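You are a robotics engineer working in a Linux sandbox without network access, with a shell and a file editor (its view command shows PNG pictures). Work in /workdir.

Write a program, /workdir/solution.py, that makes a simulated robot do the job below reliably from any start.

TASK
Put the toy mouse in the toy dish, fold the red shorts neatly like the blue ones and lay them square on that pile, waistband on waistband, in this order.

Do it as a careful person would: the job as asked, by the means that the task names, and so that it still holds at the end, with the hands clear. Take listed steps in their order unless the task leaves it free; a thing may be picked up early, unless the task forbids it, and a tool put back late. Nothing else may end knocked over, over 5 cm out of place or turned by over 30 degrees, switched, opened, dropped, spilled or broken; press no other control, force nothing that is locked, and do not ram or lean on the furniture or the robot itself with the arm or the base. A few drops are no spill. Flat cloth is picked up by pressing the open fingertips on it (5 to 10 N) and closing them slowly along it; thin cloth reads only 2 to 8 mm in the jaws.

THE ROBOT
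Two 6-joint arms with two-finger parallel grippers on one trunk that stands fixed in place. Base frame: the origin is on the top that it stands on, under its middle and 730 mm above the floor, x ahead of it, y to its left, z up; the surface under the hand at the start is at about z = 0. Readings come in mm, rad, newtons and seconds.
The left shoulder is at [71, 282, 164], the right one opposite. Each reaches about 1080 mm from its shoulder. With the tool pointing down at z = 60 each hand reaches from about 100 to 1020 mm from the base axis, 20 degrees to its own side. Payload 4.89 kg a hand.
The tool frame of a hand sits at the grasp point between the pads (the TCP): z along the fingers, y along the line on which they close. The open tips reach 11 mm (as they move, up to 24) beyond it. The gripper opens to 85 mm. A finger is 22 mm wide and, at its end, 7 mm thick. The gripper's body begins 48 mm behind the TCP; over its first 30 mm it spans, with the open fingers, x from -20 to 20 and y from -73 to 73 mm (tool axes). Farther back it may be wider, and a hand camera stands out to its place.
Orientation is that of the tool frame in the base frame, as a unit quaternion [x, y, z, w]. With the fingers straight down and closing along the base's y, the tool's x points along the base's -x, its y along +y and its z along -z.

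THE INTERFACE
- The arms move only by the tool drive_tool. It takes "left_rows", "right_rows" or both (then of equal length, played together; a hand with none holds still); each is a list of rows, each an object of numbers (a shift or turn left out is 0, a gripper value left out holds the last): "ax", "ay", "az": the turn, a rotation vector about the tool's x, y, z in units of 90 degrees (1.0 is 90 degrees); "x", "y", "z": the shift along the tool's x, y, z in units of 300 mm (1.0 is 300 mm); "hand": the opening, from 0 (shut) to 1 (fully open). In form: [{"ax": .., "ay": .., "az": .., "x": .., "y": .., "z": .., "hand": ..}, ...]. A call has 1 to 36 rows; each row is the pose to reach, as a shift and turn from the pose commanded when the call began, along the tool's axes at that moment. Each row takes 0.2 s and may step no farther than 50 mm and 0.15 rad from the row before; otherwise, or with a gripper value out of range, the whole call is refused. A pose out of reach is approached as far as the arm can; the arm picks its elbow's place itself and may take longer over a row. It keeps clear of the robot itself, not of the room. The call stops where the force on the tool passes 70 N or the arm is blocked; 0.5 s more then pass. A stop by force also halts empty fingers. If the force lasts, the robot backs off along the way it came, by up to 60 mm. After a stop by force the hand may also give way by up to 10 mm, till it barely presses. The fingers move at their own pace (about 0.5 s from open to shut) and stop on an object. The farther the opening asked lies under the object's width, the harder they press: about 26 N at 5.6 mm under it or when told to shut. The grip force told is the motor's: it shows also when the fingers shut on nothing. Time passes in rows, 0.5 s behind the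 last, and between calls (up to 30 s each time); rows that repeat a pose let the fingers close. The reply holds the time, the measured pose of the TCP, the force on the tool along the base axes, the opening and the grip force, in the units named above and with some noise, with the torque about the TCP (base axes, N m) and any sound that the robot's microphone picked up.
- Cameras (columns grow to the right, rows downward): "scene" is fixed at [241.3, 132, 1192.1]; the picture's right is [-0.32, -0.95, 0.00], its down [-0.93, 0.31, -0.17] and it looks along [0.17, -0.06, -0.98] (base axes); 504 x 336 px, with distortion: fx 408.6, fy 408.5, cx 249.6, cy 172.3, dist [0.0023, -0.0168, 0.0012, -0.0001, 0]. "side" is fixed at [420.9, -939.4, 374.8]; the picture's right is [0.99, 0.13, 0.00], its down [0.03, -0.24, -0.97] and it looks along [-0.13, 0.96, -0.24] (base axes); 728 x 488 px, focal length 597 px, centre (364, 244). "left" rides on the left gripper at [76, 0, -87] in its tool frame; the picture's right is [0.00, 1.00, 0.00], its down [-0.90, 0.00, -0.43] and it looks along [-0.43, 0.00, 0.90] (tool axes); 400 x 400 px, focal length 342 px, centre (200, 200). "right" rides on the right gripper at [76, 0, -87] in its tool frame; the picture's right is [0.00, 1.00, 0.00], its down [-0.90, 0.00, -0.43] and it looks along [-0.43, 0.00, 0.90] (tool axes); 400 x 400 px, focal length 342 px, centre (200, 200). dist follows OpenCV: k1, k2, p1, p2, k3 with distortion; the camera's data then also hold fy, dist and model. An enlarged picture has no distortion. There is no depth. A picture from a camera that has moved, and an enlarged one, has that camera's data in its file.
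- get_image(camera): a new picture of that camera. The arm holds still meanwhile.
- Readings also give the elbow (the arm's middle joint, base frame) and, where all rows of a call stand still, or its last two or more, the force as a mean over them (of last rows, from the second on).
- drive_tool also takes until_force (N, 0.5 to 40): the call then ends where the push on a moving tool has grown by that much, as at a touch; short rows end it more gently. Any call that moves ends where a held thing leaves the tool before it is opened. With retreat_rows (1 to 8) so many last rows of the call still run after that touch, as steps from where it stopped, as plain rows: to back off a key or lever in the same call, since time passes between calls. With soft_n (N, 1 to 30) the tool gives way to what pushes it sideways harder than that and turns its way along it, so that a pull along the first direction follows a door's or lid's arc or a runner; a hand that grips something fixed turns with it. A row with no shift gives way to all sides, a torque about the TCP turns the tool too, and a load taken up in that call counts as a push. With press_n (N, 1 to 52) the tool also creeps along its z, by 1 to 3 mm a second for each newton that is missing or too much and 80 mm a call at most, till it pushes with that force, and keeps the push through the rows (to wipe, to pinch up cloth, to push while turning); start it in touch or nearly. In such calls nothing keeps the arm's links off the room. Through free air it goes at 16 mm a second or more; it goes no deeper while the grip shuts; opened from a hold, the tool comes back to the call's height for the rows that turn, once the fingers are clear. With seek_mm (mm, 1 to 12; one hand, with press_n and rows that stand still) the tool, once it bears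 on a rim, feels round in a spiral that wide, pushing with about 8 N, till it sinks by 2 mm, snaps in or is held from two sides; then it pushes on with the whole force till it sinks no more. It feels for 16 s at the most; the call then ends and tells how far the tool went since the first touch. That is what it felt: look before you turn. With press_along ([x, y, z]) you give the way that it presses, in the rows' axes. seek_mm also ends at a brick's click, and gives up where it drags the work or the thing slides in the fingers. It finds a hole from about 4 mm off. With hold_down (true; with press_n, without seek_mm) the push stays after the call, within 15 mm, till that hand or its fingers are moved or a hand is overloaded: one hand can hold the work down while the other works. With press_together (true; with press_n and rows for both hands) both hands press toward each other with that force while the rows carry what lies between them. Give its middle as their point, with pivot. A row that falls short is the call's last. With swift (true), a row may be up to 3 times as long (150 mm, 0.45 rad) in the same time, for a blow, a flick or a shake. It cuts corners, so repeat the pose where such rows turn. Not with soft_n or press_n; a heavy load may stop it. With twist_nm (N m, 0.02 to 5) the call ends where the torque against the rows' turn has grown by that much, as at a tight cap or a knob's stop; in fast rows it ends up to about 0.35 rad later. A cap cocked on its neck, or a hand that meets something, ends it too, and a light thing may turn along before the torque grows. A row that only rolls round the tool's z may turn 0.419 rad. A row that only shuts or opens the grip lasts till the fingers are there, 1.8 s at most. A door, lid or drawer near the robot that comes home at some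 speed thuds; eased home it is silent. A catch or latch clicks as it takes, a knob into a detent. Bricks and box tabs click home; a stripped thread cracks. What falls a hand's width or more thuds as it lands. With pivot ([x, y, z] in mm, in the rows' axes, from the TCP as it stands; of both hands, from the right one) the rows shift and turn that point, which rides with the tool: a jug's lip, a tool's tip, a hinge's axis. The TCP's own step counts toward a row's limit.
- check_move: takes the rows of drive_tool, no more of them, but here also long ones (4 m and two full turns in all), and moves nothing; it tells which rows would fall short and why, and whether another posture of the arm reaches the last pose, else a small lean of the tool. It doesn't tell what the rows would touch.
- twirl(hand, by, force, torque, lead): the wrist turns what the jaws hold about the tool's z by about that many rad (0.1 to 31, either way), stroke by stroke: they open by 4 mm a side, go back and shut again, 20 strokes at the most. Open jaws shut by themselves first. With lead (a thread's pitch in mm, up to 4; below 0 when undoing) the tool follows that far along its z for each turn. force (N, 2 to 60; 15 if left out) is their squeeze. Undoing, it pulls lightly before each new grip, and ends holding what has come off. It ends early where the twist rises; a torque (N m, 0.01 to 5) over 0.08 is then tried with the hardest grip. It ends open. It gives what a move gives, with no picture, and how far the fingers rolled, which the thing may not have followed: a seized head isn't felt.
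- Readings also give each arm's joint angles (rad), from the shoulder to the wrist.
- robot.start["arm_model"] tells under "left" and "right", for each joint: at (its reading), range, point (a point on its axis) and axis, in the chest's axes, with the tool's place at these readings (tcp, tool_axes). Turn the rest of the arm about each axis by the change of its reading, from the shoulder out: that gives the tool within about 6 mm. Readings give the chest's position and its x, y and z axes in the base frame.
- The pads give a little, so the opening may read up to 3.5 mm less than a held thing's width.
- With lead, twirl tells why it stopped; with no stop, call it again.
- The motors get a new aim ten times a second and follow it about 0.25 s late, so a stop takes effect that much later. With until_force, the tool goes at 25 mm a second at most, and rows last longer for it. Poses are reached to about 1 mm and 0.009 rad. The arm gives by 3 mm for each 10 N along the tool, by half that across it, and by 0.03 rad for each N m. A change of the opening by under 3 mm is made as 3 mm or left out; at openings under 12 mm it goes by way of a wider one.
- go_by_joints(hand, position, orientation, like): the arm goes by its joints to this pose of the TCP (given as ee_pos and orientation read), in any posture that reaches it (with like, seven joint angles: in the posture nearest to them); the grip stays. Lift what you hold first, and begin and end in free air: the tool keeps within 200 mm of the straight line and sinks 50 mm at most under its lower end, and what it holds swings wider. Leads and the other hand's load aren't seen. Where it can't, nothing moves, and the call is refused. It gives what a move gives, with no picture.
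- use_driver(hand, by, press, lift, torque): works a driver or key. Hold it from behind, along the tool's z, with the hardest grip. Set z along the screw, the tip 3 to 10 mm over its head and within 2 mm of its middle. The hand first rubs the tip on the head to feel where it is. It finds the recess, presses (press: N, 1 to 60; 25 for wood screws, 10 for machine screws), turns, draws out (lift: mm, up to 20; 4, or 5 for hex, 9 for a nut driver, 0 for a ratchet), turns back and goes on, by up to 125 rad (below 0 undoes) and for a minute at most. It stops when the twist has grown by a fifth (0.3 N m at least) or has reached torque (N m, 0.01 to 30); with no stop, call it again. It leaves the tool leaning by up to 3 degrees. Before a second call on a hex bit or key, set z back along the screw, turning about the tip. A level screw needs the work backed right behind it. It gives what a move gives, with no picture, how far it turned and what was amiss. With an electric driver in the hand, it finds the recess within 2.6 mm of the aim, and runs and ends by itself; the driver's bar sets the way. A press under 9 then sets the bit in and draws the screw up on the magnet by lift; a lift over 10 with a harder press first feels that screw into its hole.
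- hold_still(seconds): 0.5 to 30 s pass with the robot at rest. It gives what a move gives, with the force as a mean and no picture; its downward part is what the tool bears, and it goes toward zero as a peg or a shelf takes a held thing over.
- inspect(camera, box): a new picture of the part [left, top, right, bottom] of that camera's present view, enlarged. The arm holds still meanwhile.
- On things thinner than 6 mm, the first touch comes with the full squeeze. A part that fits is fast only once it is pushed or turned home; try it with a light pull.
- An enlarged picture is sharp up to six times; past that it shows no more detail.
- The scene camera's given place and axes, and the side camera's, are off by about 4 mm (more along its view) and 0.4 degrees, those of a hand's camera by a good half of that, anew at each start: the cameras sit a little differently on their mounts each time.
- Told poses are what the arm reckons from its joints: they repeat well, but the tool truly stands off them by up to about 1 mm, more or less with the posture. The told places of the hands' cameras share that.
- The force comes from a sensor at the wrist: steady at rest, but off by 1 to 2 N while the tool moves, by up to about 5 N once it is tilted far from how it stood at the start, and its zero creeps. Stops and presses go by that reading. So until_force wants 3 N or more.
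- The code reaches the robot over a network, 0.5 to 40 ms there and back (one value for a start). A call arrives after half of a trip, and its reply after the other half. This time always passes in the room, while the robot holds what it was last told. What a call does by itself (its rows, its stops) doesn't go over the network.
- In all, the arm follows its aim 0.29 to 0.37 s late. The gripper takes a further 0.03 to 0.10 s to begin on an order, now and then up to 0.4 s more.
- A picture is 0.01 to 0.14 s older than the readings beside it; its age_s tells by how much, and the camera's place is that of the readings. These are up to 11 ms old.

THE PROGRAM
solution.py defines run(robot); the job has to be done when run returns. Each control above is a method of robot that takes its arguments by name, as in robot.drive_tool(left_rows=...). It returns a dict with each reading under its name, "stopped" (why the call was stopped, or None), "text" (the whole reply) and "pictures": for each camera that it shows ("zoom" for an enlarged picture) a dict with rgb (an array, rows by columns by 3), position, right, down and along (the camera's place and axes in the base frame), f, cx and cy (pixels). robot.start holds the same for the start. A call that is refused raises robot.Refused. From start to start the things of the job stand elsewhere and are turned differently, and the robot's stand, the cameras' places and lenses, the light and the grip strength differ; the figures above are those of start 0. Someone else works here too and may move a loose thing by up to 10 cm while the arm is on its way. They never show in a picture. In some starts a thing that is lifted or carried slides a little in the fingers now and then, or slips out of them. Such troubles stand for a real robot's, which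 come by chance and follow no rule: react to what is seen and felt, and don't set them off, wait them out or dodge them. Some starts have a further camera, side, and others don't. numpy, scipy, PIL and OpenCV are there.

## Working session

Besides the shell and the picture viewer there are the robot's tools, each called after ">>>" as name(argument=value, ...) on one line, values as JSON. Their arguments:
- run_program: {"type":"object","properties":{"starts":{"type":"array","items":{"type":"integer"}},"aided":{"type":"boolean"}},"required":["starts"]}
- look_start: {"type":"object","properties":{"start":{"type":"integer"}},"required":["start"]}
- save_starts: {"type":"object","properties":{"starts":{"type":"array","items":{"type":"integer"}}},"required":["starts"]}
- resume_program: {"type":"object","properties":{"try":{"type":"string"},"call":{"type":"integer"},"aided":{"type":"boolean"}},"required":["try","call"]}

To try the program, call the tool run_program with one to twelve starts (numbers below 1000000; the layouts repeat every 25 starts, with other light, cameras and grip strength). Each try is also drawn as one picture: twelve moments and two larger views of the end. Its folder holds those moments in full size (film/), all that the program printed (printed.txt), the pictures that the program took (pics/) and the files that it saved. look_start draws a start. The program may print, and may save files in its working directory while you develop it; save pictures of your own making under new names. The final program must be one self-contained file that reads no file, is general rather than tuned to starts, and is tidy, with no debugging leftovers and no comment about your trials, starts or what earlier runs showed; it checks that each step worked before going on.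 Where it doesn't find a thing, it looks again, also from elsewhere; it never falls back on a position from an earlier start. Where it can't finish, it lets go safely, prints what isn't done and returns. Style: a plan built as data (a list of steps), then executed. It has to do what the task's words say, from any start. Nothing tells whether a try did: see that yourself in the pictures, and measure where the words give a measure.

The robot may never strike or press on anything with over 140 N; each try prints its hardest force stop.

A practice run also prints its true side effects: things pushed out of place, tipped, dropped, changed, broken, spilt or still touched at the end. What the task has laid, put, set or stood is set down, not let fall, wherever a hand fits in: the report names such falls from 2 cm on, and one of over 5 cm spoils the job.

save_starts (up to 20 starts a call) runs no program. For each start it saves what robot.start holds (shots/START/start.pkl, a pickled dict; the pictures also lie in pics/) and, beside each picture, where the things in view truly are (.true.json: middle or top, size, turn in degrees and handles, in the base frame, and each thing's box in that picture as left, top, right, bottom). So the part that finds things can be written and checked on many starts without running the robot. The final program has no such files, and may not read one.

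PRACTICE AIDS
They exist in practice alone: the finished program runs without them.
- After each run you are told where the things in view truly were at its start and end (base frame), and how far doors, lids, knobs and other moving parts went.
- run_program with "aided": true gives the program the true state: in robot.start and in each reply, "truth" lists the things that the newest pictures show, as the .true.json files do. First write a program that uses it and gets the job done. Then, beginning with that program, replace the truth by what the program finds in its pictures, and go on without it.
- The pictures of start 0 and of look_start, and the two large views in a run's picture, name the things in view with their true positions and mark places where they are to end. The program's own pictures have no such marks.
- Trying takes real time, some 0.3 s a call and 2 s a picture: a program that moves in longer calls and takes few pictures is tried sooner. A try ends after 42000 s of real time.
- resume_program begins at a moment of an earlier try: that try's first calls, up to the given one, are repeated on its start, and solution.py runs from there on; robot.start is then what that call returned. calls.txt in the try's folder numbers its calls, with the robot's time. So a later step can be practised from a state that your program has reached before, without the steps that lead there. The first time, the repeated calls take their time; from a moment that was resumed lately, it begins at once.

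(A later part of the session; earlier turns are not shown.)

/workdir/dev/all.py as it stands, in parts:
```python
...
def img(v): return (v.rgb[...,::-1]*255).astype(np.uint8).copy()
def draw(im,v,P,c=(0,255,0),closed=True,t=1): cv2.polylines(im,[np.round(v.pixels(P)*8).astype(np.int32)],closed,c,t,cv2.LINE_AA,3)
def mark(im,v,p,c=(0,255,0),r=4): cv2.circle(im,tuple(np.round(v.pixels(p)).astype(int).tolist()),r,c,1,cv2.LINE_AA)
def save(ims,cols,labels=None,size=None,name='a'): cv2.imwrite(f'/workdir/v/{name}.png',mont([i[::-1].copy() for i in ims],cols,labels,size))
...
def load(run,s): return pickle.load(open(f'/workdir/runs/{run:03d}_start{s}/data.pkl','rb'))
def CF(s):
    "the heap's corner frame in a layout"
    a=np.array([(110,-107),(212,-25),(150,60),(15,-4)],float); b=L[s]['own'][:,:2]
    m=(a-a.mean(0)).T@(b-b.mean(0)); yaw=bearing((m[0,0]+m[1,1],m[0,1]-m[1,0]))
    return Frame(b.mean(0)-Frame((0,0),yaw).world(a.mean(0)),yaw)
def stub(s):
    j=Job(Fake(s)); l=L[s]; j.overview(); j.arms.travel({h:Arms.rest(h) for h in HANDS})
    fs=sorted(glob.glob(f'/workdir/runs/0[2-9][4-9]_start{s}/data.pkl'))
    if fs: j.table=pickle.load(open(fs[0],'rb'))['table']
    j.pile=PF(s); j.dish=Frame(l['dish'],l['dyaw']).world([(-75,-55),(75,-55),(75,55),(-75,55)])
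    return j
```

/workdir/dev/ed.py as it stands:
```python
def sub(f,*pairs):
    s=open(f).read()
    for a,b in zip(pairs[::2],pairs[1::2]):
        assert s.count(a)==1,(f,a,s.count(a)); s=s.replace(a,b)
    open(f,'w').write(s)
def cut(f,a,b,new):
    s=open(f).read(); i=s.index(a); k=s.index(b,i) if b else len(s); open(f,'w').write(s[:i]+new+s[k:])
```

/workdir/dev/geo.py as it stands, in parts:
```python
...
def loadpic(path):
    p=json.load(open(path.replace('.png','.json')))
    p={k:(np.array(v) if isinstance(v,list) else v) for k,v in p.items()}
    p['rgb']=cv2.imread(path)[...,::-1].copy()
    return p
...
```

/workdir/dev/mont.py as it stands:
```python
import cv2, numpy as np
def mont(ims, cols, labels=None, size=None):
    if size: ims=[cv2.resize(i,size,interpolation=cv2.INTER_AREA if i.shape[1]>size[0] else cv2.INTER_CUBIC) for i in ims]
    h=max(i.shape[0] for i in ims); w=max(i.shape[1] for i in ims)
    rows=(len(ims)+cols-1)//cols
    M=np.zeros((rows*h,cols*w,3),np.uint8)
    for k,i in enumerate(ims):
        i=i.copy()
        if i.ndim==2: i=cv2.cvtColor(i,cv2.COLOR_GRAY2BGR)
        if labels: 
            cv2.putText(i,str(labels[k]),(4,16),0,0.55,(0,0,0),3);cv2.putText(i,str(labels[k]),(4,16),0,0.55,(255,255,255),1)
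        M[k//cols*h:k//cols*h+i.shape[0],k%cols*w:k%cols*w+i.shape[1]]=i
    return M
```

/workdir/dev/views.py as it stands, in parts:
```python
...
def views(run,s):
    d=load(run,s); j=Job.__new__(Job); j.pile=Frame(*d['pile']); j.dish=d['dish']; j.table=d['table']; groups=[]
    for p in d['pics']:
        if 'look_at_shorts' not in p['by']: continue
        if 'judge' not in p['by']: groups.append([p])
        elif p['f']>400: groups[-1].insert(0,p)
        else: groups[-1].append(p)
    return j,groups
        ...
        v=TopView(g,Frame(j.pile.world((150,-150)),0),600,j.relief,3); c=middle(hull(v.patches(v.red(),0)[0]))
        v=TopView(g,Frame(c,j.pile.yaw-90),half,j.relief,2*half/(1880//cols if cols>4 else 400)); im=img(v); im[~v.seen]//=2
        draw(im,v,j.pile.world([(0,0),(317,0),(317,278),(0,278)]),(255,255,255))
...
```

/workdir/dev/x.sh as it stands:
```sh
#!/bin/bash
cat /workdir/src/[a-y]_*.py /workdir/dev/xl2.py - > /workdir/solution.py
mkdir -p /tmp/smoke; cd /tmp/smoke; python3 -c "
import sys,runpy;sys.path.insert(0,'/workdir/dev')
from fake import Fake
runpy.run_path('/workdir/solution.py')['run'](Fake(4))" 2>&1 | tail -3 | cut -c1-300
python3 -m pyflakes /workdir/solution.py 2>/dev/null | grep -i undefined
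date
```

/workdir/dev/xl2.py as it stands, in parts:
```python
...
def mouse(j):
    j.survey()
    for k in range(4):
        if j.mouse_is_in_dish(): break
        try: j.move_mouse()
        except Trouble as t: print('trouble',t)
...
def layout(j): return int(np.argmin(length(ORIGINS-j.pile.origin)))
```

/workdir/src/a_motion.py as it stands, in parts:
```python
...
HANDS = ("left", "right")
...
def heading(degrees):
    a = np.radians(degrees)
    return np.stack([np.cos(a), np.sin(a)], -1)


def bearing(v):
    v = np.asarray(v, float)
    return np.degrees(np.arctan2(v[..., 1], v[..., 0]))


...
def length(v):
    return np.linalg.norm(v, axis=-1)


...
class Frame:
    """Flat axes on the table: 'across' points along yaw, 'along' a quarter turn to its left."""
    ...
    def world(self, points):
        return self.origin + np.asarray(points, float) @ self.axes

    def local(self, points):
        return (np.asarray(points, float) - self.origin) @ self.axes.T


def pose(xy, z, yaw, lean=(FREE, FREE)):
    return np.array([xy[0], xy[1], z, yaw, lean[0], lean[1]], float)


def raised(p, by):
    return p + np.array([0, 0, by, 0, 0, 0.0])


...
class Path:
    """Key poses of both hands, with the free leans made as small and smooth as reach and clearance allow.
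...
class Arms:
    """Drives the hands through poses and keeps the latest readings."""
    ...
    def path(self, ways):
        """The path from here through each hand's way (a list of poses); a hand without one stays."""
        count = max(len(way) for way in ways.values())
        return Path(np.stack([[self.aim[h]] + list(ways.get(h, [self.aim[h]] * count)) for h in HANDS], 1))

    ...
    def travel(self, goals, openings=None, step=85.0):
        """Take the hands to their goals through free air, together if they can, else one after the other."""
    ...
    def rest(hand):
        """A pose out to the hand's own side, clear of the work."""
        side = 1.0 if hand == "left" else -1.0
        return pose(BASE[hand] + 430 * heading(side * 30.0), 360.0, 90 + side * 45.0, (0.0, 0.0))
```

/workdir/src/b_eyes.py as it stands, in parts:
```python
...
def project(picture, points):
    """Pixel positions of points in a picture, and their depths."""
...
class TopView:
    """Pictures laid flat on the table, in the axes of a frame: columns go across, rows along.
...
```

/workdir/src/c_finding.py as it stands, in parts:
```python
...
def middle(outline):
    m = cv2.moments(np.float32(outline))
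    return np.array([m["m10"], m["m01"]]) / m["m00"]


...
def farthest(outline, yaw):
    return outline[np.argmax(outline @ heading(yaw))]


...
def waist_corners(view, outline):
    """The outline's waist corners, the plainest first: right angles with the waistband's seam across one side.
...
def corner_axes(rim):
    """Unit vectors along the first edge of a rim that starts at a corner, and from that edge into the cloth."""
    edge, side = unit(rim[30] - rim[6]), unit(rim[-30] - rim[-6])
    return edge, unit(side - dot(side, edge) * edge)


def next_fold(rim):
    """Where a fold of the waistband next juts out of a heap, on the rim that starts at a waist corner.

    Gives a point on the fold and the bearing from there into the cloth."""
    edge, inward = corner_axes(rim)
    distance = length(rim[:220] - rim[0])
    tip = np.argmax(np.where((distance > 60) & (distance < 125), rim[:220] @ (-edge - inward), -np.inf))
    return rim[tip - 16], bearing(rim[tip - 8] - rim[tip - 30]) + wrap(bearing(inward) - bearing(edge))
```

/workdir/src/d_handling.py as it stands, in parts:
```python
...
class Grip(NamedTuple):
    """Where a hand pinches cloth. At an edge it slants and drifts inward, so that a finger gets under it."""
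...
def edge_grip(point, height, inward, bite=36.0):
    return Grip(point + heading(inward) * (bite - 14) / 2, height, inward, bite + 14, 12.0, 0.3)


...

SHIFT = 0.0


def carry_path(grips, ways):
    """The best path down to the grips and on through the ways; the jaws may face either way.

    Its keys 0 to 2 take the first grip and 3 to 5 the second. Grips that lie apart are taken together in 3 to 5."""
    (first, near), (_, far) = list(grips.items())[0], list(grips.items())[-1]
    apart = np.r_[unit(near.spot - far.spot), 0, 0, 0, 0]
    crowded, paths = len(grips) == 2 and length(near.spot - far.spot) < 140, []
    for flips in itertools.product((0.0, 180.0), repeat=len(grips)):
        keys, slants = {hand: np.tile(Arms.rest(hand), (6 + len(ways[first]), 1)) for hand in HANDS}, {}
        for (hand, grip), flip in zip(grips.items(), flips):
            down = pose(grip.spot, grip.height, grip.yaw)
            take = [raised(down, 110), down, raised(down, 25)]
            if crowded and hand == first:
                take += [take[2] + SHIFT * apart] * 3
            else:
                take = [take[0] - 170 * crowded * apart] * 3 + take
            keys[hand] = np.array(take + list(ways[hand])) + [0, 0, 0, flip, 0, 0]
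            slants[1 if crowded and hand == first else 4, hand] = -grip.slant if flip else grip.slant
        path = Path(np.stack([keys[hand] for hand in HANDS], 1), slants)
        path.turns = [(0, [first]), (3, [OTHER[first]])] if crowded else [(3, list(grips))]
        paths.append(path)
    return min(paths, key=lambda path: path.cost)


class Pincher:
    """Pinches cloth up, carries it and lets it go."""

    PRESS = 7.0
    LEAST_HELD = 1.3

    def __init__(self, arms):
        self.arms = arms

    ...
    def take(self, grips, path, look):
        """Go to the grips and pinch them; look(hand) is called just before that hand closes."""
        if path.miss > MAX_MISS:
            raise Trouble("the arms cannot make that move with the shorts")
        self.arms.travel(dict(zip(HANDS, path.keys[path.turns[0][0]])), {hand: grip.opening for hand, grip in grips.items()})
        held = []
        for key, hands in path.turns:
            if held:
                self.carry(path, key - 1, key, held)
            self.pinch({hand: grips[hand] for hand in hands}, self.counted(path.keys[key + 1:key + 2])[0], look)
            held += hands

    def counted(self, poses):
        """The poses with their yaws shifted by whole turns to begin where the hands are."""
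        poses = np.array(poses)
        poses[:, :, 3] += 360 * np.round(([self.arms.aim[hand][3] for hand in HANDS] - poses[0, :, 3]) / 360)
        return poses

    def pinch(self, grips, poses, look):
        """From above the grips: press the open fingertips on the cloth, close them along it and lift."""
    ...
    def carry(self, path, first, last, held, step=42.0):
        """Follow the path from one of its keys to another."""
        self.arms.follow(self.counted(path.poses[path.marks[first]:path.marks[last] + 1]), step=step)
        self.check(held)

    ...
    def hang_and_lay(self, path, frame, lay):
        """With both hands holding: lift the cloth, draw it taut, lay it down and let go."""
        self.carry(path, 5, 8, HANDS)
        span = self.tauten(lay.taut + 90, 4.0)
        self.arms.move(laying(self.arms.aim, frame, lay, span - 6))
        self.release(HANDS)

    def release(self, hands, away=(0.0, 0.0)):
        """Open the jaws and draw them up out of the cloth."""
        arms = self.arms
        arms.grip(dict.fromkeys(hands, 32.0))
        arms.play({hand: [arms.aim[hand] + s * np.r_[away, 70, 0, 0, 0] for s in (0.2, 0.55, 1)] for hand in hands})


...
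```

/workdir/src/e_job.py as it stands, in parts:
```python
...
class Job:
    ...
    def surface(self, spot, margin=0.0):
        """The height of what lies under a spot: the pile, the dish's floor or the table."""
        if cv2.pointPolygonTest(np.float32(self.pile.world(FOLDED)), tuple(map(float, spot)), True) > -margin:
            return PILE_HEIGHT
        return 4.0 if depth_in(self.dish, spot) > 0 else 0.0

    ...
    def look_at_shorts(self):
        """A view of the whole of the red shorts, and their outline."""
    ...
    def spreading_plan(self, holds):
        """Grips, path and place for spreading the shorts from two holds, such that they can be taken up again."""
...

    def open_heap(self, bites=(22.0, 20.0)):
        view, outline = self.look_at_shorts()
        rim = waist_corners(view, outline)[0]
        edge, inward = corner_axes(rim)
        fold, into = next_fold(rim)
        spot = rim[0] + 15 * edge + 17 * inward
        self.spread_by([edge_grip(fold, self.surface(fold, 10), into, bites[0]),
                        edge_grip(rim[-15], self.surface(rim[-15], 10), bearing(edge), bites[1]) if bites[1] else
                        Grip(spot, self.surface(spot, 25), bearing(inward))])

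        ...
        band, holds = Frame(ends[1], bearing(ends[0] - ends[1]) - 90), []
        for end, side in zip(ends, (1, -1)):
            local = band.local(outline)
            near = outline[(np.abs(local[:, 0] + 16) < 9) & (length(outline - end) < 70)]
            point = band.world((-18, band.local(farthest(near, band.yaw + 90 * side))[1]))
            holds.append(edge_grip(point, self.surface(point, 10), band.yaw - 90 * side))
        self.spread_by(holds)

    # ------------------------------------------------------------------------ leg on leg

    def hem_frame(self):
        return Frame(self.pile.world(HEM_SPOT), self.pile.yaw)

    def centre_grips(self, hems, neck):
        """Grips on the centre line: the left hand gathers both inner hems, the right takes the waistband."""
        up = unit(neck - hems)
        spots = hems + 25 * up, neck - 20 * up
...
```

View /workdir/v/a.png

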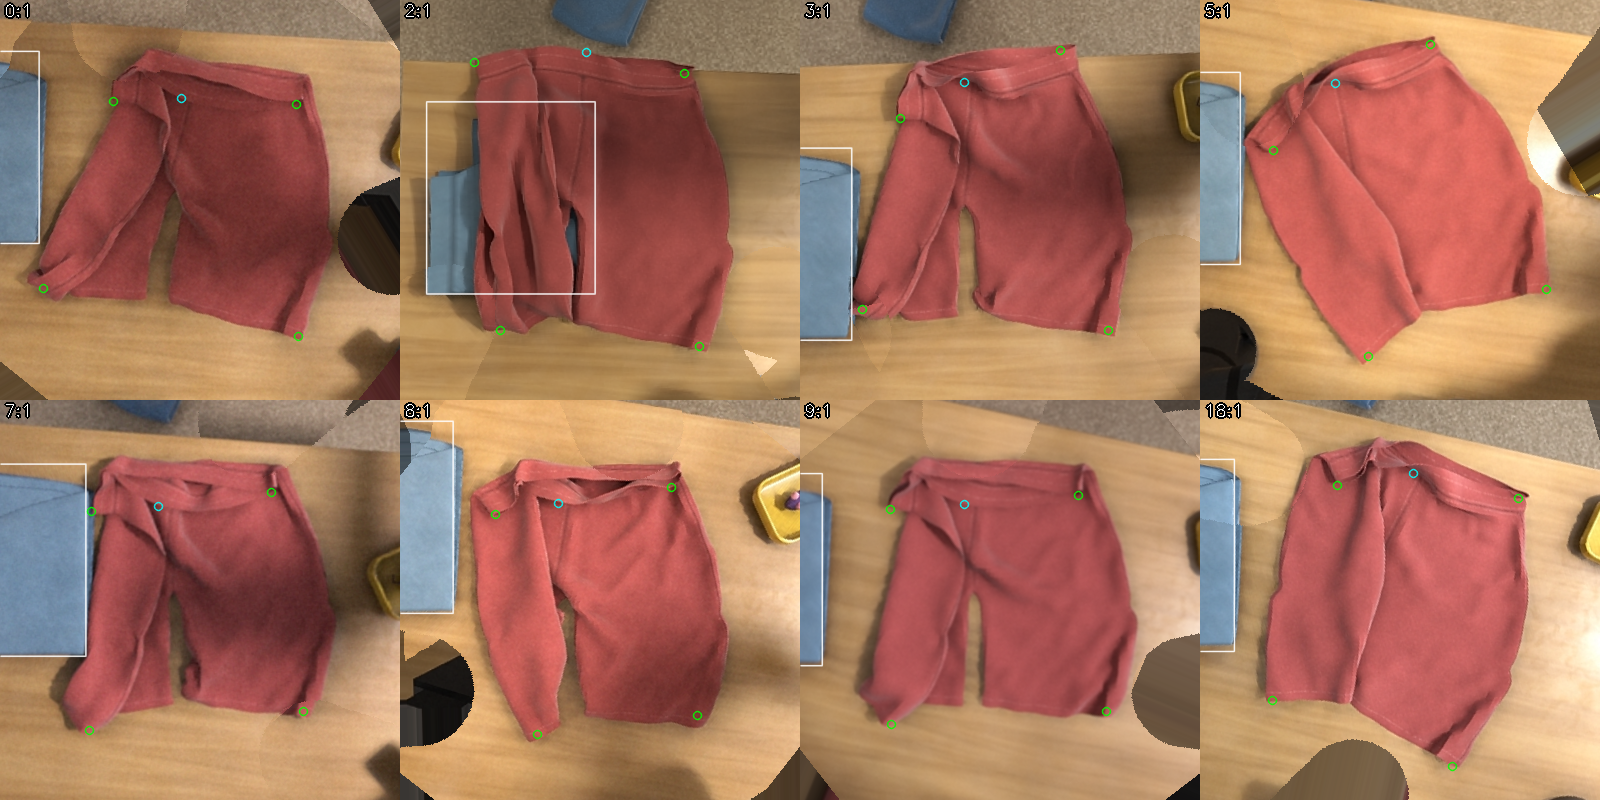

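```bash
cd /workdir && cat > /tmp/p.py <<'E'
exec(open('/workdir/dev/all.py').read())
exec(open('/workdir/dev/views.py').read().split("if __name__")[0])
ims=[];lab=[]
j,G=views(28,8); g=G[0]; t=g[0]['truth']; F=CF(8)
v=TopView(g,Frame(F.world((110,-60)),F.yaw),175,20.0,0.5); im=img(v)
for q in t['own_corners']+[t['neck']]: mark(im,v,q[:2])
for x in range(-50,300,50):
    for y in range(-200,101,50): mark(im,v,F.world((x,y)),(255,255,255),1+(x==0 and y==0)*3)
ims.append(im); lab.append('top')
# oblique views of the untouched heap
for run,s in ((28,0),(28,8),(28,5),(28,2),(28,9)):
    d=load(run,s); F=CF(s); c=np.r_[F.world((110,-50)),30]
    for p in d['pics']:
        if 'open_heap' in p['by']: break
        px,dep=project(p,c)
        if 40<px[0]<360 and 40<px[1]<360 and p['camera']!='scene': print(s,p['by'][:2],F.local(p['position'][:2]).round(),round(p['position'][2]),px.round())
for s in (0,2,3,4,5,8,9):
    f=f'/workdir/shots/{s}/pics/000_side.png'
    if os.path.exists(f):
        p=loadpic(f); F=CF(s); px,dep=project(p,np.r_[F.world((110,-50)),30]); print('side',s,F.local(np.array(p['position'][:2])).round(),px.round())
save(ims,1,lab)
E
python3 /tmp/p.py; ls runs/004_start4/pics runs/005_start4/pics runs/006_start4/pics runs/007_start4/pics
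```

```text
side 0 [   52. -1173.] [426. 277.]
side 2 [  458. -1041.] [417. 295.]
side 3 [ 91. 723.] [443. 358.]
side 4 [ 128. -921.] [385. 291.]
side 5 [1241.  -73.] [234. 299.]
side 8 [754. 502.] [395. 261.]
side 9 [  383. -1039.] [384. 275.]
runs/004_start4/pics:
000_left.json
000_left.png
000_right.json
000_right.png
000_scene.json
000_scene.png
000_side.json
000_side.png
001_zoom.json
001_zoom.png
002_zoom.json
002_zoom.png
003_zoom.json
003_zoom.png

runs/005_start4/pics:
000_left.json
000_left.png
000_right.json
000_right.png
000_scene.json
000_scene.png
000_side.json
000_side.png
005_left.json
005_left.png
013_scene.json
013_scene.png
015_left.json
015_left.png
020_side.json
020_side.png

runs/006_start4/pics:
016_scene.json
016_scene.png
017_zoom.json
017_zoom.png
021_left.json
021_left.png
023_left.json
023_left.png
028_right.json
028_right.png
030_right.json
030_right.png
033_side.json
033_side.png
034_zoom.json
034_zoom.png
038_zoom.json
038_zoom.png

runs/007_start4/pics:
019_left.json
019_left.png
022_left.json
022_left.png
024_scene.json
024_scene.png
025_zoom.json
025_zoom.png
031_side.json
031_side.png
032_zoom.json
032_zoom.png
034_zoom.json
034_zoom.png
```

View /workdir/v/a.png

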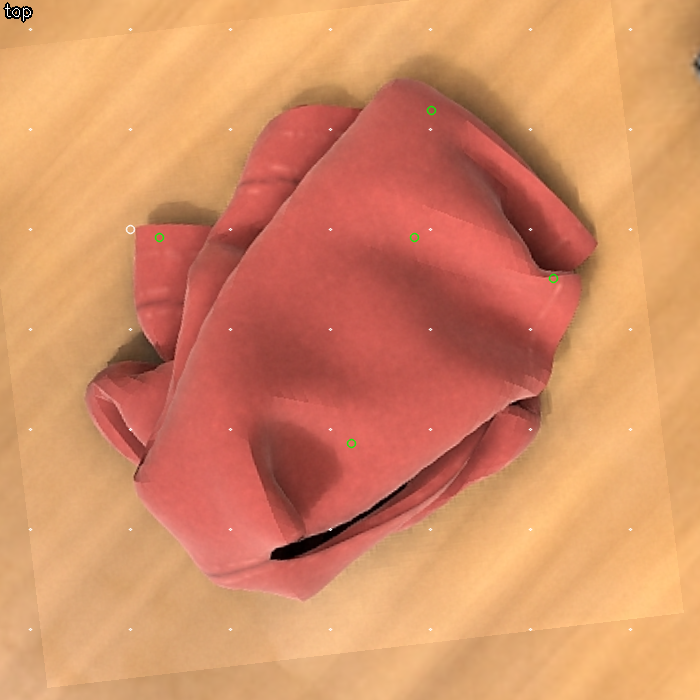

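```bash
cd /workdir && for s in 0 8; do grep -n "move_mouse" runs/028_start$s/log.txt | head -9 | cut -c1-200; done; cat > /tmp/p.py <<'E'
exec(open('/workdir/dev/all.py').read())
ims=[];lab=[]
for s in (0,8):
    d=load(28,s); pile=Frame(*d['pile'])
    P=[p for p in d['pics'] if 'move_mouse' in p['by'] or 'find_mouse' in p['by']][:4]
    for p in P:
        v=TopView([p],Frame(pile.world((190,140)),pile.yaw),200,46.0,1.0); ims.append(img(v)); lab.append(f"{s} {p['call']} {p['by'][0]}")
save(ims,4,lab)
E
python3 /tmp/p.py
```

```text
12:11 t13.9(19) travel<hover<move_mouse  | l [811, 316, 153, 171, 6, -37] F[ 1.6 -1.3  0.7] o58.4 | r [432, -635, 360, 45, 0, 0] F[-0.3 -0.1 -0.1] o85.1
13:12 t13.9(20) picture<wrapped<move_mouse  | l [811, 316, 153, 171, 6, -37] F[ 1.6 -1.3  0.7] o58.4 | r [432, -635, 360, 45, 0, 0] F[-0.3 -0.1 -0.1] o85.1
15:13 t15.4(22) move_mouse<mouse<body  | l [811, 317, 68, 171, 6, -37] F[ 1.5 -1.1  0.8] o58.4 | r [432, -635, 360, 45, 0, 0] F[-0.1  0.   0. ] o85.1
16:14 t16.9(25) move_mouse<mouse<body stopped in row 5 (left hand): the force on the tool changed  | l [811, 317, 55, 171, 6, -37] F[ 1.9 -0.8  1.6] o58.4 | r [432, -635, 360, 45, 0, 0] F[0.1 0.  0.3]
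17:15 t18.2(28) grip<move_mouse<mouse  | l [811, 317, 56, 171, 6, -37] F[ 1.6 -0.8  0.4] o14.9 | r [432, -635, 360, 45, 0, 0] F[-0.1  0.   0.2] o85.1
18:16 t19.4(29) move_mouse<mouse<body  | l [811, 317, 126, 171, 6, -37] F[ 1.7 -1.1  0.4] o14.9 | r [432, -635, 360, 45, 0, 0] F[-0.2  0.   0.1] o85.1
23:20 t28.1(40) travel<hover<move_mouse  | l [431, 634, 359, 135, 0, 0] F[ 0.3 -0.1  0.1] o85.1 | r [766, 282, 148, -11, 7, 35] F[-0.3  0.2  1.8] o58.1
24:21 t28.1(41) picture<wrapped<move_mouse  | l [431, 634, 359, 135, 0, 0] F[ 0.3 -0.1  0.1] o85.1 | r [766, 282, 148, -11, 7, 35] F[-0.3  0.2  1.8] o58.1
26:22 t29.5(43) move_mouse<mouse<body  | l [431, 634, 359, 135, 0, 0] F[ 0.3  0.  -0.2] o85.1 | r [766, 282, 63, -11, 7, 35] F[-0.1  0.1  1.6] o58.1
12:11 t14.1(21) travel<hover<move_mouse  | l [567, 360, 148, 42, 16, -17] F[ 0.7 -1.  -0.2] o58.3 | r [432, -635, 360, 45, 0, 0] F[ 0.4 -0.6  0.5] o85.1
13:12 t14.1(22) picture<wrapped<move_mouse  | l [567, 360, 148, 42, 16, -17] F[ 0.7 -1.  -0.2] o58.3 | r [432, -635, 360, 45, 0, 0] F[ 0.4 -0.6  0.5] o85.1
15:13 t15.7(25) move_mouse<mouse<body  | l [567, 360, 62, 42, 16, -18] F[ 0.6 -1.5  0. ] o58.3 | r [432, -635, 360, 45, 0, 0] F[ 0.6 -0.3  0.1] o85.1
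16:14 t17.4(26) move_mouse<mouse<body  | l [567, 360, 37, 42, 16, -18] F[ 0.8 -1.8 -0.2] o58.3 | r [432, -635, 360, 45, 0, 0] F[ 0.2 -0.5  0.4] o85.1
17:15 t18.7(28) grip<move_mouse<mouse  | l [567, 360, 37, 42, 16, -18] F[ 0.6 -1.6 -0.5] o14.3 | r [432, -635, 360, 45, 0, 0] F[ 0.5 -0.8  0.4] o85.1
18:16 t20.1(29) move_mouse<mouse<body  | l [567, 360, 107, 42, 16, -18] F[ 0.7 -1.9 -0.9] o14.3 | r [432, -635, 360, 45, 0, 0] F[ 0.5 -0.7  0.5] o85.1
23:20 t26.8(38) travel<hover<move_mouse  | l [486, 400, 148, 45, 17, -17] F[ 1.  -1.3  0. ] o58.3 | r [432, -635, 360, 45, 0, 0] F[ 0.5 -0.5  0. ] o85.1
24:21 t26.8(39) picture<wrapped<move_mouse  | l [486, 400, 148, 45, 17, -17] F[ 1.  -1.3  0. ] o58.3 | r [432, -635, 360, 45, 0, 0] F[ 0.5 -0.5  0. ] o85.1
26:22 t28.4(41) move_mouse<mouse<body  | l [487, 400, 62, 45, 17, -17] F[ 0.7 -1.1 -0.3] o58.3 | r [432, -635, 360, 45, 0, 0] F[ 0.4 -0.8  0.1] o85.1
```

View /workdir/v/a.png

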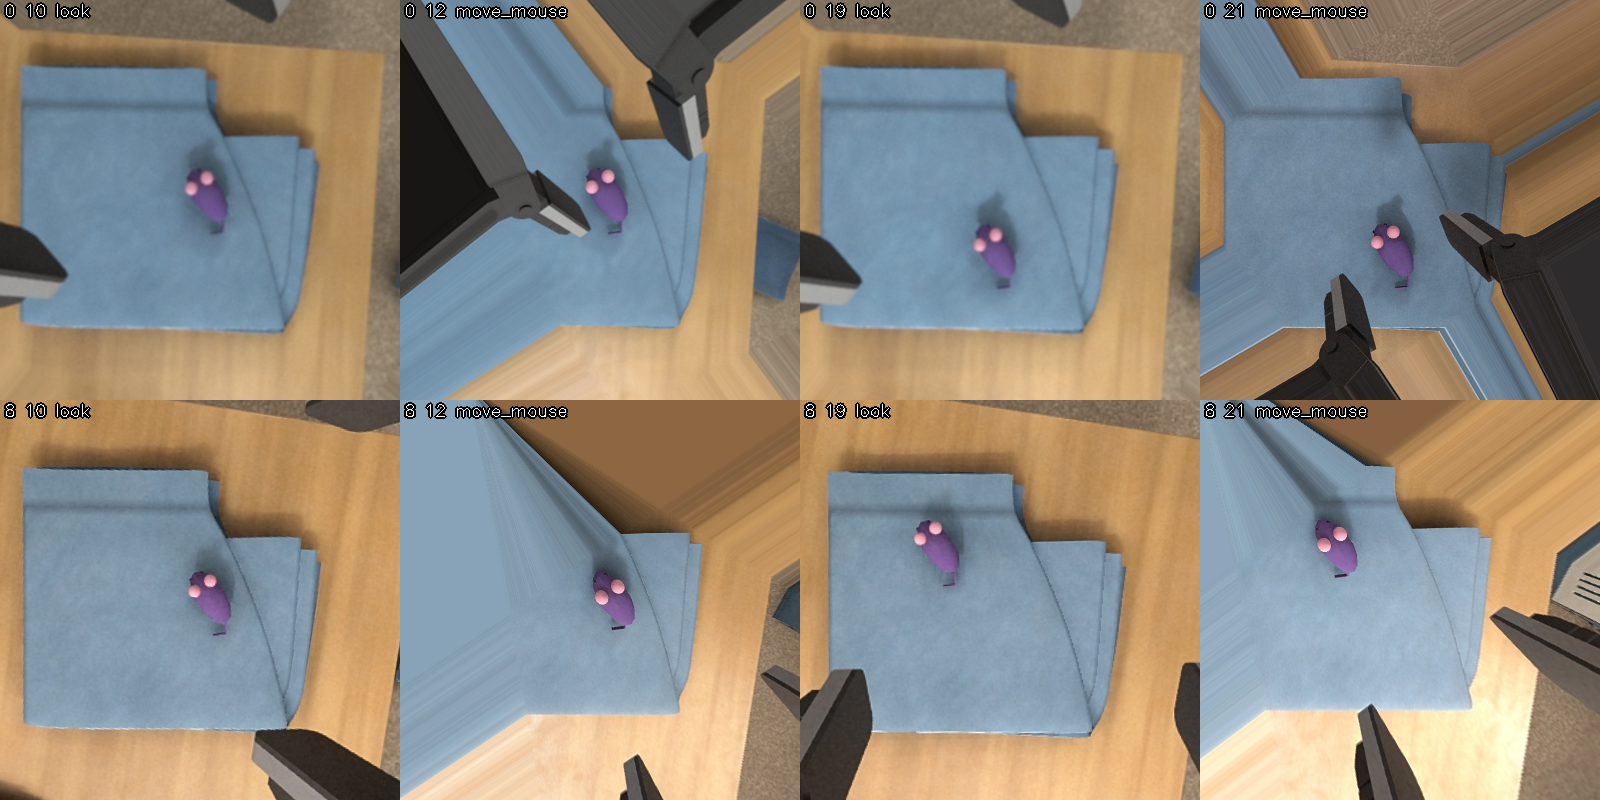

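```bash
cd /workdir && cp -r src /tmp/src_028 && python3 - <<'E'
exec(open('/workdir/dev/ed.py').read())
cut('/workdir/src/d_handling.py','SHIFT = 0.0','class Pincher','''def carry_path(grips, ways):
    """The best path down to the grips (keys 0 and 1), up (key 2) and on through the ways; the jaws may face either way."""
    count, paths = 3 + max(len(way) for way in ways.values()), []
    for flips in itertools.product((0.0, 180.0), repeat=len(grips)):
        keys, slants = {hand: np.tile(Arms.rest(hand), (count, 1)) for hand in HANDS}, {}
        for (hand, grip), flip in zip(grips.items(), flips):
            down = pose(grip.spot, grip.height, grip.yaw)
            keys[hand] = np.array([raised(down, 110), down, raised(down, 25)] + list(ways[hand])) + [0, 0, 0, flip, 0, 0]
            slants[1, hand] = -grip.slant if flip else grip.slant
        paths.append(Path(np.stack([keys[hand] for hand in HANDS], 1), slants))
    return min(paths, key=lambda path: path.cost)


''')
cut('/workdir/src/d_handling.py',"        self.arms.travel(dict(zip(HANDS, path.keys[path.turns","    def counted",'''        self.arms.travel(dict(zip(HANDS, path.keys[0])), {hand: grip.opening for hand, grip in grips.items()})
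        self.pinch(grips, self.counted(path.keys[1:2])[0], look)

''')
sub('/workdir/src/d_handling.py','self.carry(path, 5, 8, HANDS)','self.carry(path, 2, 5, HANDS)')
cut('/workdir/src/c_finding.py','\n\ndef next_fold(rim):',None,'')
cut('/workdir/src/e_job.py','    def open_heap(self','    # ------------------------------------------------------------------------ leg on leg','''    def draw(self, grip, way):
        """Pinch cloth with the hand that is better placed, take it through the way and let it go."""
        paths = {hand: carry_path({hand: grip}, {hand: way}) for hand in HANDS}
        hand = min(HANDS, key=lambda hand: paths[hand].cost)
        self.pincher.take({hand: grip}, paths[hand], self.eyes.picture)
        self.pincher.carry(paths[hand], 2, 2 + len(way), [hand])
        self.pincher.release([hand])

    def uncover(self, outline, rim, course=((0, 40, 120), (-20, 180, 110), (-40, 250, 30))):
        """Lift what lies on the far end of the waistband, and lay it away from it."""
        edge, inward = corner_axes(rim)
        tip = farthest(outline, bearing(edge + 0.3 * inward))
        into = bearing(middle(outline) - tip)
        spot = tip + 28 * heading(into)
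        way = [pose(spot + along * edge + away * inward, z, into + 90) for along, away, z in course]
        self.draw(Grip(spot, self.surface(spot, 25), into + 90), way)

    def corner_grip(self, rim, bite=22.0):
        return edge_grip(rim[-15], self.surface(rim[-15], 10), bearing(corner_axes(rim)[0]), bite)

''')
E
cat > /tmp/t.py <<'E'
exec(open('/workdir/dev/all.py').read())
for s in range(25):
    j=stub(s); F=CF(s); out=[]
    holds=[edge_grip(F.world((165,45)),0,F.yaw+180,22),edge_grip(F.world((0,-14)),0,F.yaw,22)]
    grips,path,fr=j.spreading_plan(holds)
    print(s,'miss %.0f'%path.miss,length(path.keys[1,:,4:]).round(),end=' | ')
E
time python3 /tmp/t.py; dev/x.sh <<'E'
def body(j,a):
    mouse(j); s=layout(j)
    view,outline=j.look_at_shorts(); rim=waist_corners(view,outline)[0]
    course={0:((0,40,120),(-20,180,110),(-40,250,30)),1:((0,20,150),(-60,200,170),(-120,330,30)),2:((20,20,90),(30,100,80),(30,170,30))}[s%3]
    j.uncover(outline,rim,course)
    view,outline=j.look_at_shorts(); F=Frame(rim[0],bearing(corner_axes(rim)[0]))
    print(s%3,[F.local(r[0]).round().tolist() for r in waist_corners(view,outline)])
E
```

```text
0 miss 1 [10. 10.] | 1 miss 3 [11. 10.] | 2 miss 2 [11. 11.] | 3 miss 2 [10. 10.] | 4 miss 0 [10. 10.] | 5 miss 1 [12. 10.] | 6 miss 1 [10. 10.] | 7 miss 0 [10. 10.] | 8 miss 0 [10. 10.] | 9 miss 5 [10. 10.] | 10 miss 0 [10. 10.] | 11 miss 1 [10. 10.] | 12 miss 24 [11. 11.] | 13 miss 0 [10. 10.] | 14 miss 1 [10. 10.] | 15 miss 18 [11. 11.] | 16 miss 2 [10.  8.] | 17 miss 1 [10. 10.] | 18 miss 4 [10. 10.] | 19 miss 0 [10. 10.] | 20 miss 33 [11. 14.] | 21 miss 5 [10. 34.] | 22 miss 0 [10. 10.] | 23 miss 0 [10. 10.] | 24 miss 0 [10. 10.] | FAILED Trouble('the toy dish was not found') ['mouse', 'survey', 'find_dish', 'seek']
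real 1 s
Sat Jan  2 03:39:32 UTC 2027
real	0m56.596s
user	1m49.165s
sys	0m0.414s
```

>>> run_program(starts=[0,9,1,7,2,8], aided=true)

```text
start 0: the program ran to its end; ended at 77 s after 57 calls; force stops 0; side effects: none; picture: runs/029_start0/film.png
truly, at the start (base frame, mm): toy mouse middle [810.0, 319.0, 45.0], turned 82.0 degrees; toy dish top [243.0, -255.0, 4.0], turned 23.0 degrees; red shorts middle [377.0, 170.0, 34.0], its own corners (two of the hem, then the upper outer ends) [[398.0, 128.0, 1.0], [492.0, 218.0, 1.0], [425.0, 297.0, 5.0], [295.0, 224.0, 2.0]], the middle of its top edge [422.0, 234.0, 1.0], 18% lying open
truly, at the end (base frame, mm): toy mouse middle [243.0, -258.0, 17.0], turned 23.0 degrees; toy dish top [243.0, -255.0, 4.0], turned 23.0 degrees; red shorts middle [388.0, 122.0, 27.0], its own corners (two of the hem, then the upper outer ends) [[398.0, 128.0, 1.0], [513.0, -43.0, 2.0], [424.0, 299.0, 5.0], [295.0, 224.0, 2.0]], the middle of its top edge [426.0, 231.0, 2.0], 24% lying open
trouble the jaws missed the mouse
0 [[147.0, 69.0], [2.0, 6.0]]
real 331 s

start 9: the program ran to its end; ended at 63 s after 45 calls; force stops 0; side effects: none; picture: runs/029_start9/film.png
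truly, at the start (base frame, mm): toy mouse middle [423.0, 424.0, 45.0], turned 136.0 degrees; toy dish top [600.0, -395.0, 4.0], turned 109.0 degrees; red shorts middle [337.0, 25.0, 34.0], its own corners (two of the hem, then the upper outer ends) [[382.0, 12.0, 1.0], [379.0, 142.0, 1.0], [275.0, 146.0, 5.0], [242.0, 0.0, 2.0]], the middle of its top edge [320.0, 101.0, 1.0], 18% lying open; folded blue shorts middle [383.0, 417.0, 24.0], turned 12.0 degrees; folded blue shorts middle [392.0, 403.0, 8.0], turned 9.0 degrees; toy dish middle [600.0, -395.0, 15.0], turned 109.0 degrees
truly, at the end (base frame, mm): toy mouse middle [600.0, -393.0, 17.0], turned 109.0 degrees; toy dish top [600.0, -395.0, 4.0], turned 109.0 degrees; red shorts middle [374.0, 9.0, 31.0], its own corners (two of the hem, then the upper outer ends) [[382.0, 12.0, 1.0], [547.0, 19.0, 2.0], [275.0, 147.0, 5.0], [242.0, 0.0, 2.0]], the middle of its top edge [325.0, 103.0, 2.0], 23% lying open
0 [[-2.0, 5.0], [148.0, 63.0]]
real 306 s

start 1: the program ran to its end; ended at 85 s after 57 calls; force stops 0; side effects: none; picture: runs/029_start1/film.png
truly, at the start (base frame, mm): toy mouse middle [751.0, 363.0, 45.0], turned 87.0 degrees; toy dish top [285.0, -269.0, 4.0], turned 5.0 degrees; red shorts middle [343.0, 192.0, 34.0], its own corners (two of the hem, then the upper outer ends) [[355.0, 147.0, 1.0], [466.0, 216.0, 1.0], [416.0, 307.0, 5.0], [273.0, 261.0, 2.0]], the middle of its top edge [400.0, 245.0, 1.0], 18% lying open; folded blue shorts middle [719.0, 388.0, 24.0], turned -37.0 degrees; folded blue shorts middle [716.0, 370.0, 8.0], turned -40.0 degrees
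truly, at the end (base frame, mm): toy mouse middle [280.0, -271.0, 17.0], turned 5.0 degrees; toy dish top [285.0, -269.0, 4.0], turned 5.0 degrees; red shorts middle [322.0, 128.0, 25.0], its own corners (two of the hem, then the upper outer ends) [[355.0, 147.0, 1.0], [299.0, -89.0, 13.0], [428.0, 281.0, 4.0], [273.0, 261.0, 2.0]], the middle of its top edge [405.0, 232.0, 4.0], 27% lying open
trouble a move ended short (stopped in row 6 (left hand): the held thing left the tool; the commanded pose is now the measured one)
1 [[76.0, -385.0], [-2.0, -1.0], [158.0, 35.0]]
real 357 s

start 7: the program ran to its end; ended at 64 s after 47 calls; force stops 0; side effects: none; picture: runs/029_start7/film.png
truly, at the start (base frame, mm): toy mouse middle [779.0, 299.0, 45.0], turned 83.0 degrees; toy dish top [285.0, -175.0, 4.0], turned 74.0 degrees; red shorts middle [364.0, 177.0, 34.0], its own corners (two of the hem, then the upper outer ends) [[382.0, 134.0, 1.0], [481.0, 219.0, 1.0], [419.0, 302.0, 5.0], [284.0, 235.0, 2.0]], the middle of its top edge [412.0, 238.0, 1.0], 18% lying open; folded blue shorts middle [748.0, 327.0, 24.0], turned -41.0 degrees; folded blue shorts middle [745.0, 306.0, 8.0], turned -43.0 degrees; toy dish middle [285.0, -175.0, 15.0], turned 74.0 degrees
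truly, at the end (base frame, mm): toy mouse middle [281.0, -177.0, 17.0], turned -107.0 degrees; toy dish top [280.0, -180.0, 4.0], turned 74.0 degrees; red shorts middle [356.0, 112.0, 25.0], its own corners (two of the hem, then the upper outer ends) [[382.0, 134.0, 1.0], [378.0, -121.0, 8.0], [434.0, 284.0, 4.0], [285.0, 235.0, 2.0]], the middle of its top edge [420.0, 228.0, 3.0], 27% lying open
1 [[-6.0, 1.0], [154.0, 41.0]]
real 351 s

start 2: the program ran to its end; ended at 63 s after 45 calls; force stops 0; side effects: none; picture: runs/029_start2/film.png
truly, at the start (base frame, mm): toy mouse middle [659.0, 310.0, 45.0], turned 81.0 degrees; toy dish top [103.0, -188.0, 4.0], turned 58.0 degrees; red shorts middle [276.0, 151.0, 34.0], its own corners (two of the hem, then the upper outer ends) [[299.0, 111.0, 1.0], [388.0, 206.0, 1.0], [316.0, 281.0, 5.0], [191.0, 199.0, 2.0]], the middle of its top edge [317.0, 217.0, 1.0], 18% lying open; folded blue shorts middle [630.0, 338.0, 24.0], turned -43.0 degrees; folded blue shorts middle [627.0, 316.0, 8.0], turned -45.0 degrees
truly, at the end (base frame, mm): toy mouse middle [96.0, -191.0, 17.0], turned -121.0 degrees; toy dish top [103.0, -188.0, 4.0], turned 58.0 degrees; red shorts middle [294.0, 123.0, 29.0], its own corners (two of the hem, then the upper outer ends) [[299.0, 111.0, 1.0], [470.0, 19.0, 2.0], [316.0, 282.0, 5.0], [191.0, 199.0, 2.0]], the middle of its top edge [320.0, 216.0, 2.0], 23% lying open
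2 [[150.0, 63.0], [4.0, 1.0]]
real 288 s

start 8: the program ran to its end; ended at 63 s after 45 calls; force stops 0; side effects: none; picture: runs/029_start8/film.png
truly, at the start (base frame, mm): toy mouse middle [566.0, 360.0, 45.0], turned 133.0 degrees; toy dish top [662.0, -345.0, 4.0], turned 123.0 degrees; red shorts middle [354.0, -32.0, 34.0], its own corners (two of the hem, then the upper outer ends) [[396.0, -51.0, 1.0], [414.0, 78.0, 1.0], [312.0, 98.0, 5.0], [256.0, -41.0, 2.0]], the middle of its top edge [349.0, 46.0, 1.0], 18% lying open; toy dish middle [662.0, -345.0, 15.0], turned 123.0 degrees; folded blue shorts middle [526.0, 355.0, 24.0], turned 9.0 degrees; folded blue shorts middle [536.0, 339.0, 8.0], turned 6.0 degrees
truly, at the end (base frame, mm): toy mouse middle [658.0, -346.0, 17.0], turned 124.0 degrees; toy dish top [662.0, -345.0, 4.0], turned 123.0 degrees; red shorts middle [382.0, -40.0, 31.0], its own corners (two of the hem, then the upper outer ends) [[396.0, -51.0, 1.0], [492.0, 11.0, 1.0], [311.0, 99.0, 5.0], [256.0, -41.0, 2.0]], the middle of its top edge [353.0, 47.0, 2.0], 22% lying open
2 [[249.0, -219.0], [-0.0, -4.0], [148.0, 54.0], [249.0, -219.0]]
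real 289 s
```

```bash
cd /workdir && python3 dev/views.py 29 1 6 210 && python3 - <<'E'
import cv2
im=cv2.imread('/workdir/v/a.png'); print(im.shape)
E
sed -i 's/2\*half\/(1880\/\/cols if cols>4 else 400)/2*half\/(1800\/\/cols if cols>2 else 700)/' dev/views.py; python3 dev/views.py 29 1 3 220; grep -n "move_mouse" runs/029_start1/log.txt | head -14 | cut -c1-230
```

```text
(313, 1878, 3)
12:11 t14.2(15) travel<hover<move_mouse  | l [752, 365, 147, 175, -2, -24] F[-0.2 -0.4  0.4] o58.2 | r [433, -635, 360, 45, 0, 0] F[ 0.5  0.7 -0.1] o85.1
13:12 t14.2(16) picture<wrapped<move_mouse  | l [752, 365, 147, 175, -2, -24] F[-0.2 -0.4  0.4] o58.2 | r [433, -635, 360, 45, 0, 0] F[ 0.5  0.7 -0.1] o85.1
15:13 t15.8(18) move_mouse<mouse<body  | l [753, 365, 62, 175, -2, -24] F[ 0.1  0.  -0.5] o58.2 | r [433, -635, 360, 45, 0, 0] F[ 0.5  0.5 -0.2] o85.1
16:14 t17.5(19) move_mouse<mouse<body  | l [752, 365, 37, 175, -2, -24] F[ 0.9 -1.5  0.3] o58.2 | r [433, -635, 360, 45, 0, 0] F[0.4 0.4 0. ] o85.1
17:15 t19.3(23) grip<move_mouse<mouse  | l [752, 365, 38, 175, -2, -24] F[ 0.8 -1.2  0.5] o22.1 | r [433, -635, 360, 45, 0, 0] F[ 0.5  0.4 -0.1] o85.1
18:16 t20.6(25) move_mouse<mouse<body  | l [752, 365, 107, 175, -2, -24] F[ 0.5 -1.4 -0.4] o22.1 | r [433, -635, 360, 45, 0, 0] F[ 0.3  0.7 -0.4] o85.1
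19:17 t22.4(28) travel<hover<move_mouse stopped in row 6 (left hand): the held thing left the tool;  | l [707, 152, 189, 154, -3, -7] F[-0.1 -0.7  0. ] o14.7 | r [433, -635, 360, 45, 0, 0] F[0.6 0.6 0.5] o85.1
24:21 t29.5(36) travel<hover<move_mouse  | l [746, 300, 147, 166, -6, -23] F[ 0.2 -0.6 -0.1] o58.2 | r [432, -635, 360, 45, 0, 0] F[ 0.1  0.5 -0.3] o85.1
25:22 t29.5(36) picture<wrapped<move_mouse  | l [746, 300, 147, 166, -6, -23] F[ 0.2 -0.6 -0.1] o58.2 | r [432, -635, 360, 45, 0, 0] F[ 0.1  0.5 -0.3] o85.1
27:23 t31.1(38) move_mouse<mouse<body  | l [746, 301, 62, 166, -6, -23] F[-0.5 -0.8  0.2] o58.2 | r [432, -635, 360, 45, 0, 0] F[ 0.1  0.8 -0.4] o85.1
28:24 t32.8(40) move_mouse<mouse<body  | l [746, 300, 37, 166, -6, -23] F[ 0.3 -1.1 -0.5] o58.2 | r [432, -635, 360, 45, 0, 0] F[0.  0.4 0. ] o85.1
29:25 t34.8(44) grip<move_mouse<mouse  | l [746, 300, 38, 166, -6, -23] F[-0.3 -0.6 -0.3] o22.1 | r [432, -635, 360, 45, 0, 0] F[ 0.   0.5 -0.1] o85.1
30:26 t36.1(46) move_mouse<mouse<body  | l [745, 301, 107, 166, -6, -23] F[ 0.5 -0.1 -0.9] o22.1 | r [432, -635, 360, 45, 0, 0] F[ 0.3  0.6 -0.4] o85.1
31:27 t39.9(52) travel<hover<move_mouse  | l [283, -271, 119, 95, -24, -2] F[-0.4  0.  -1.4] o22.1 | r [432, -635, 360, 45, 0, 0] F[0.7 1.1 0. ] o85.1
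```

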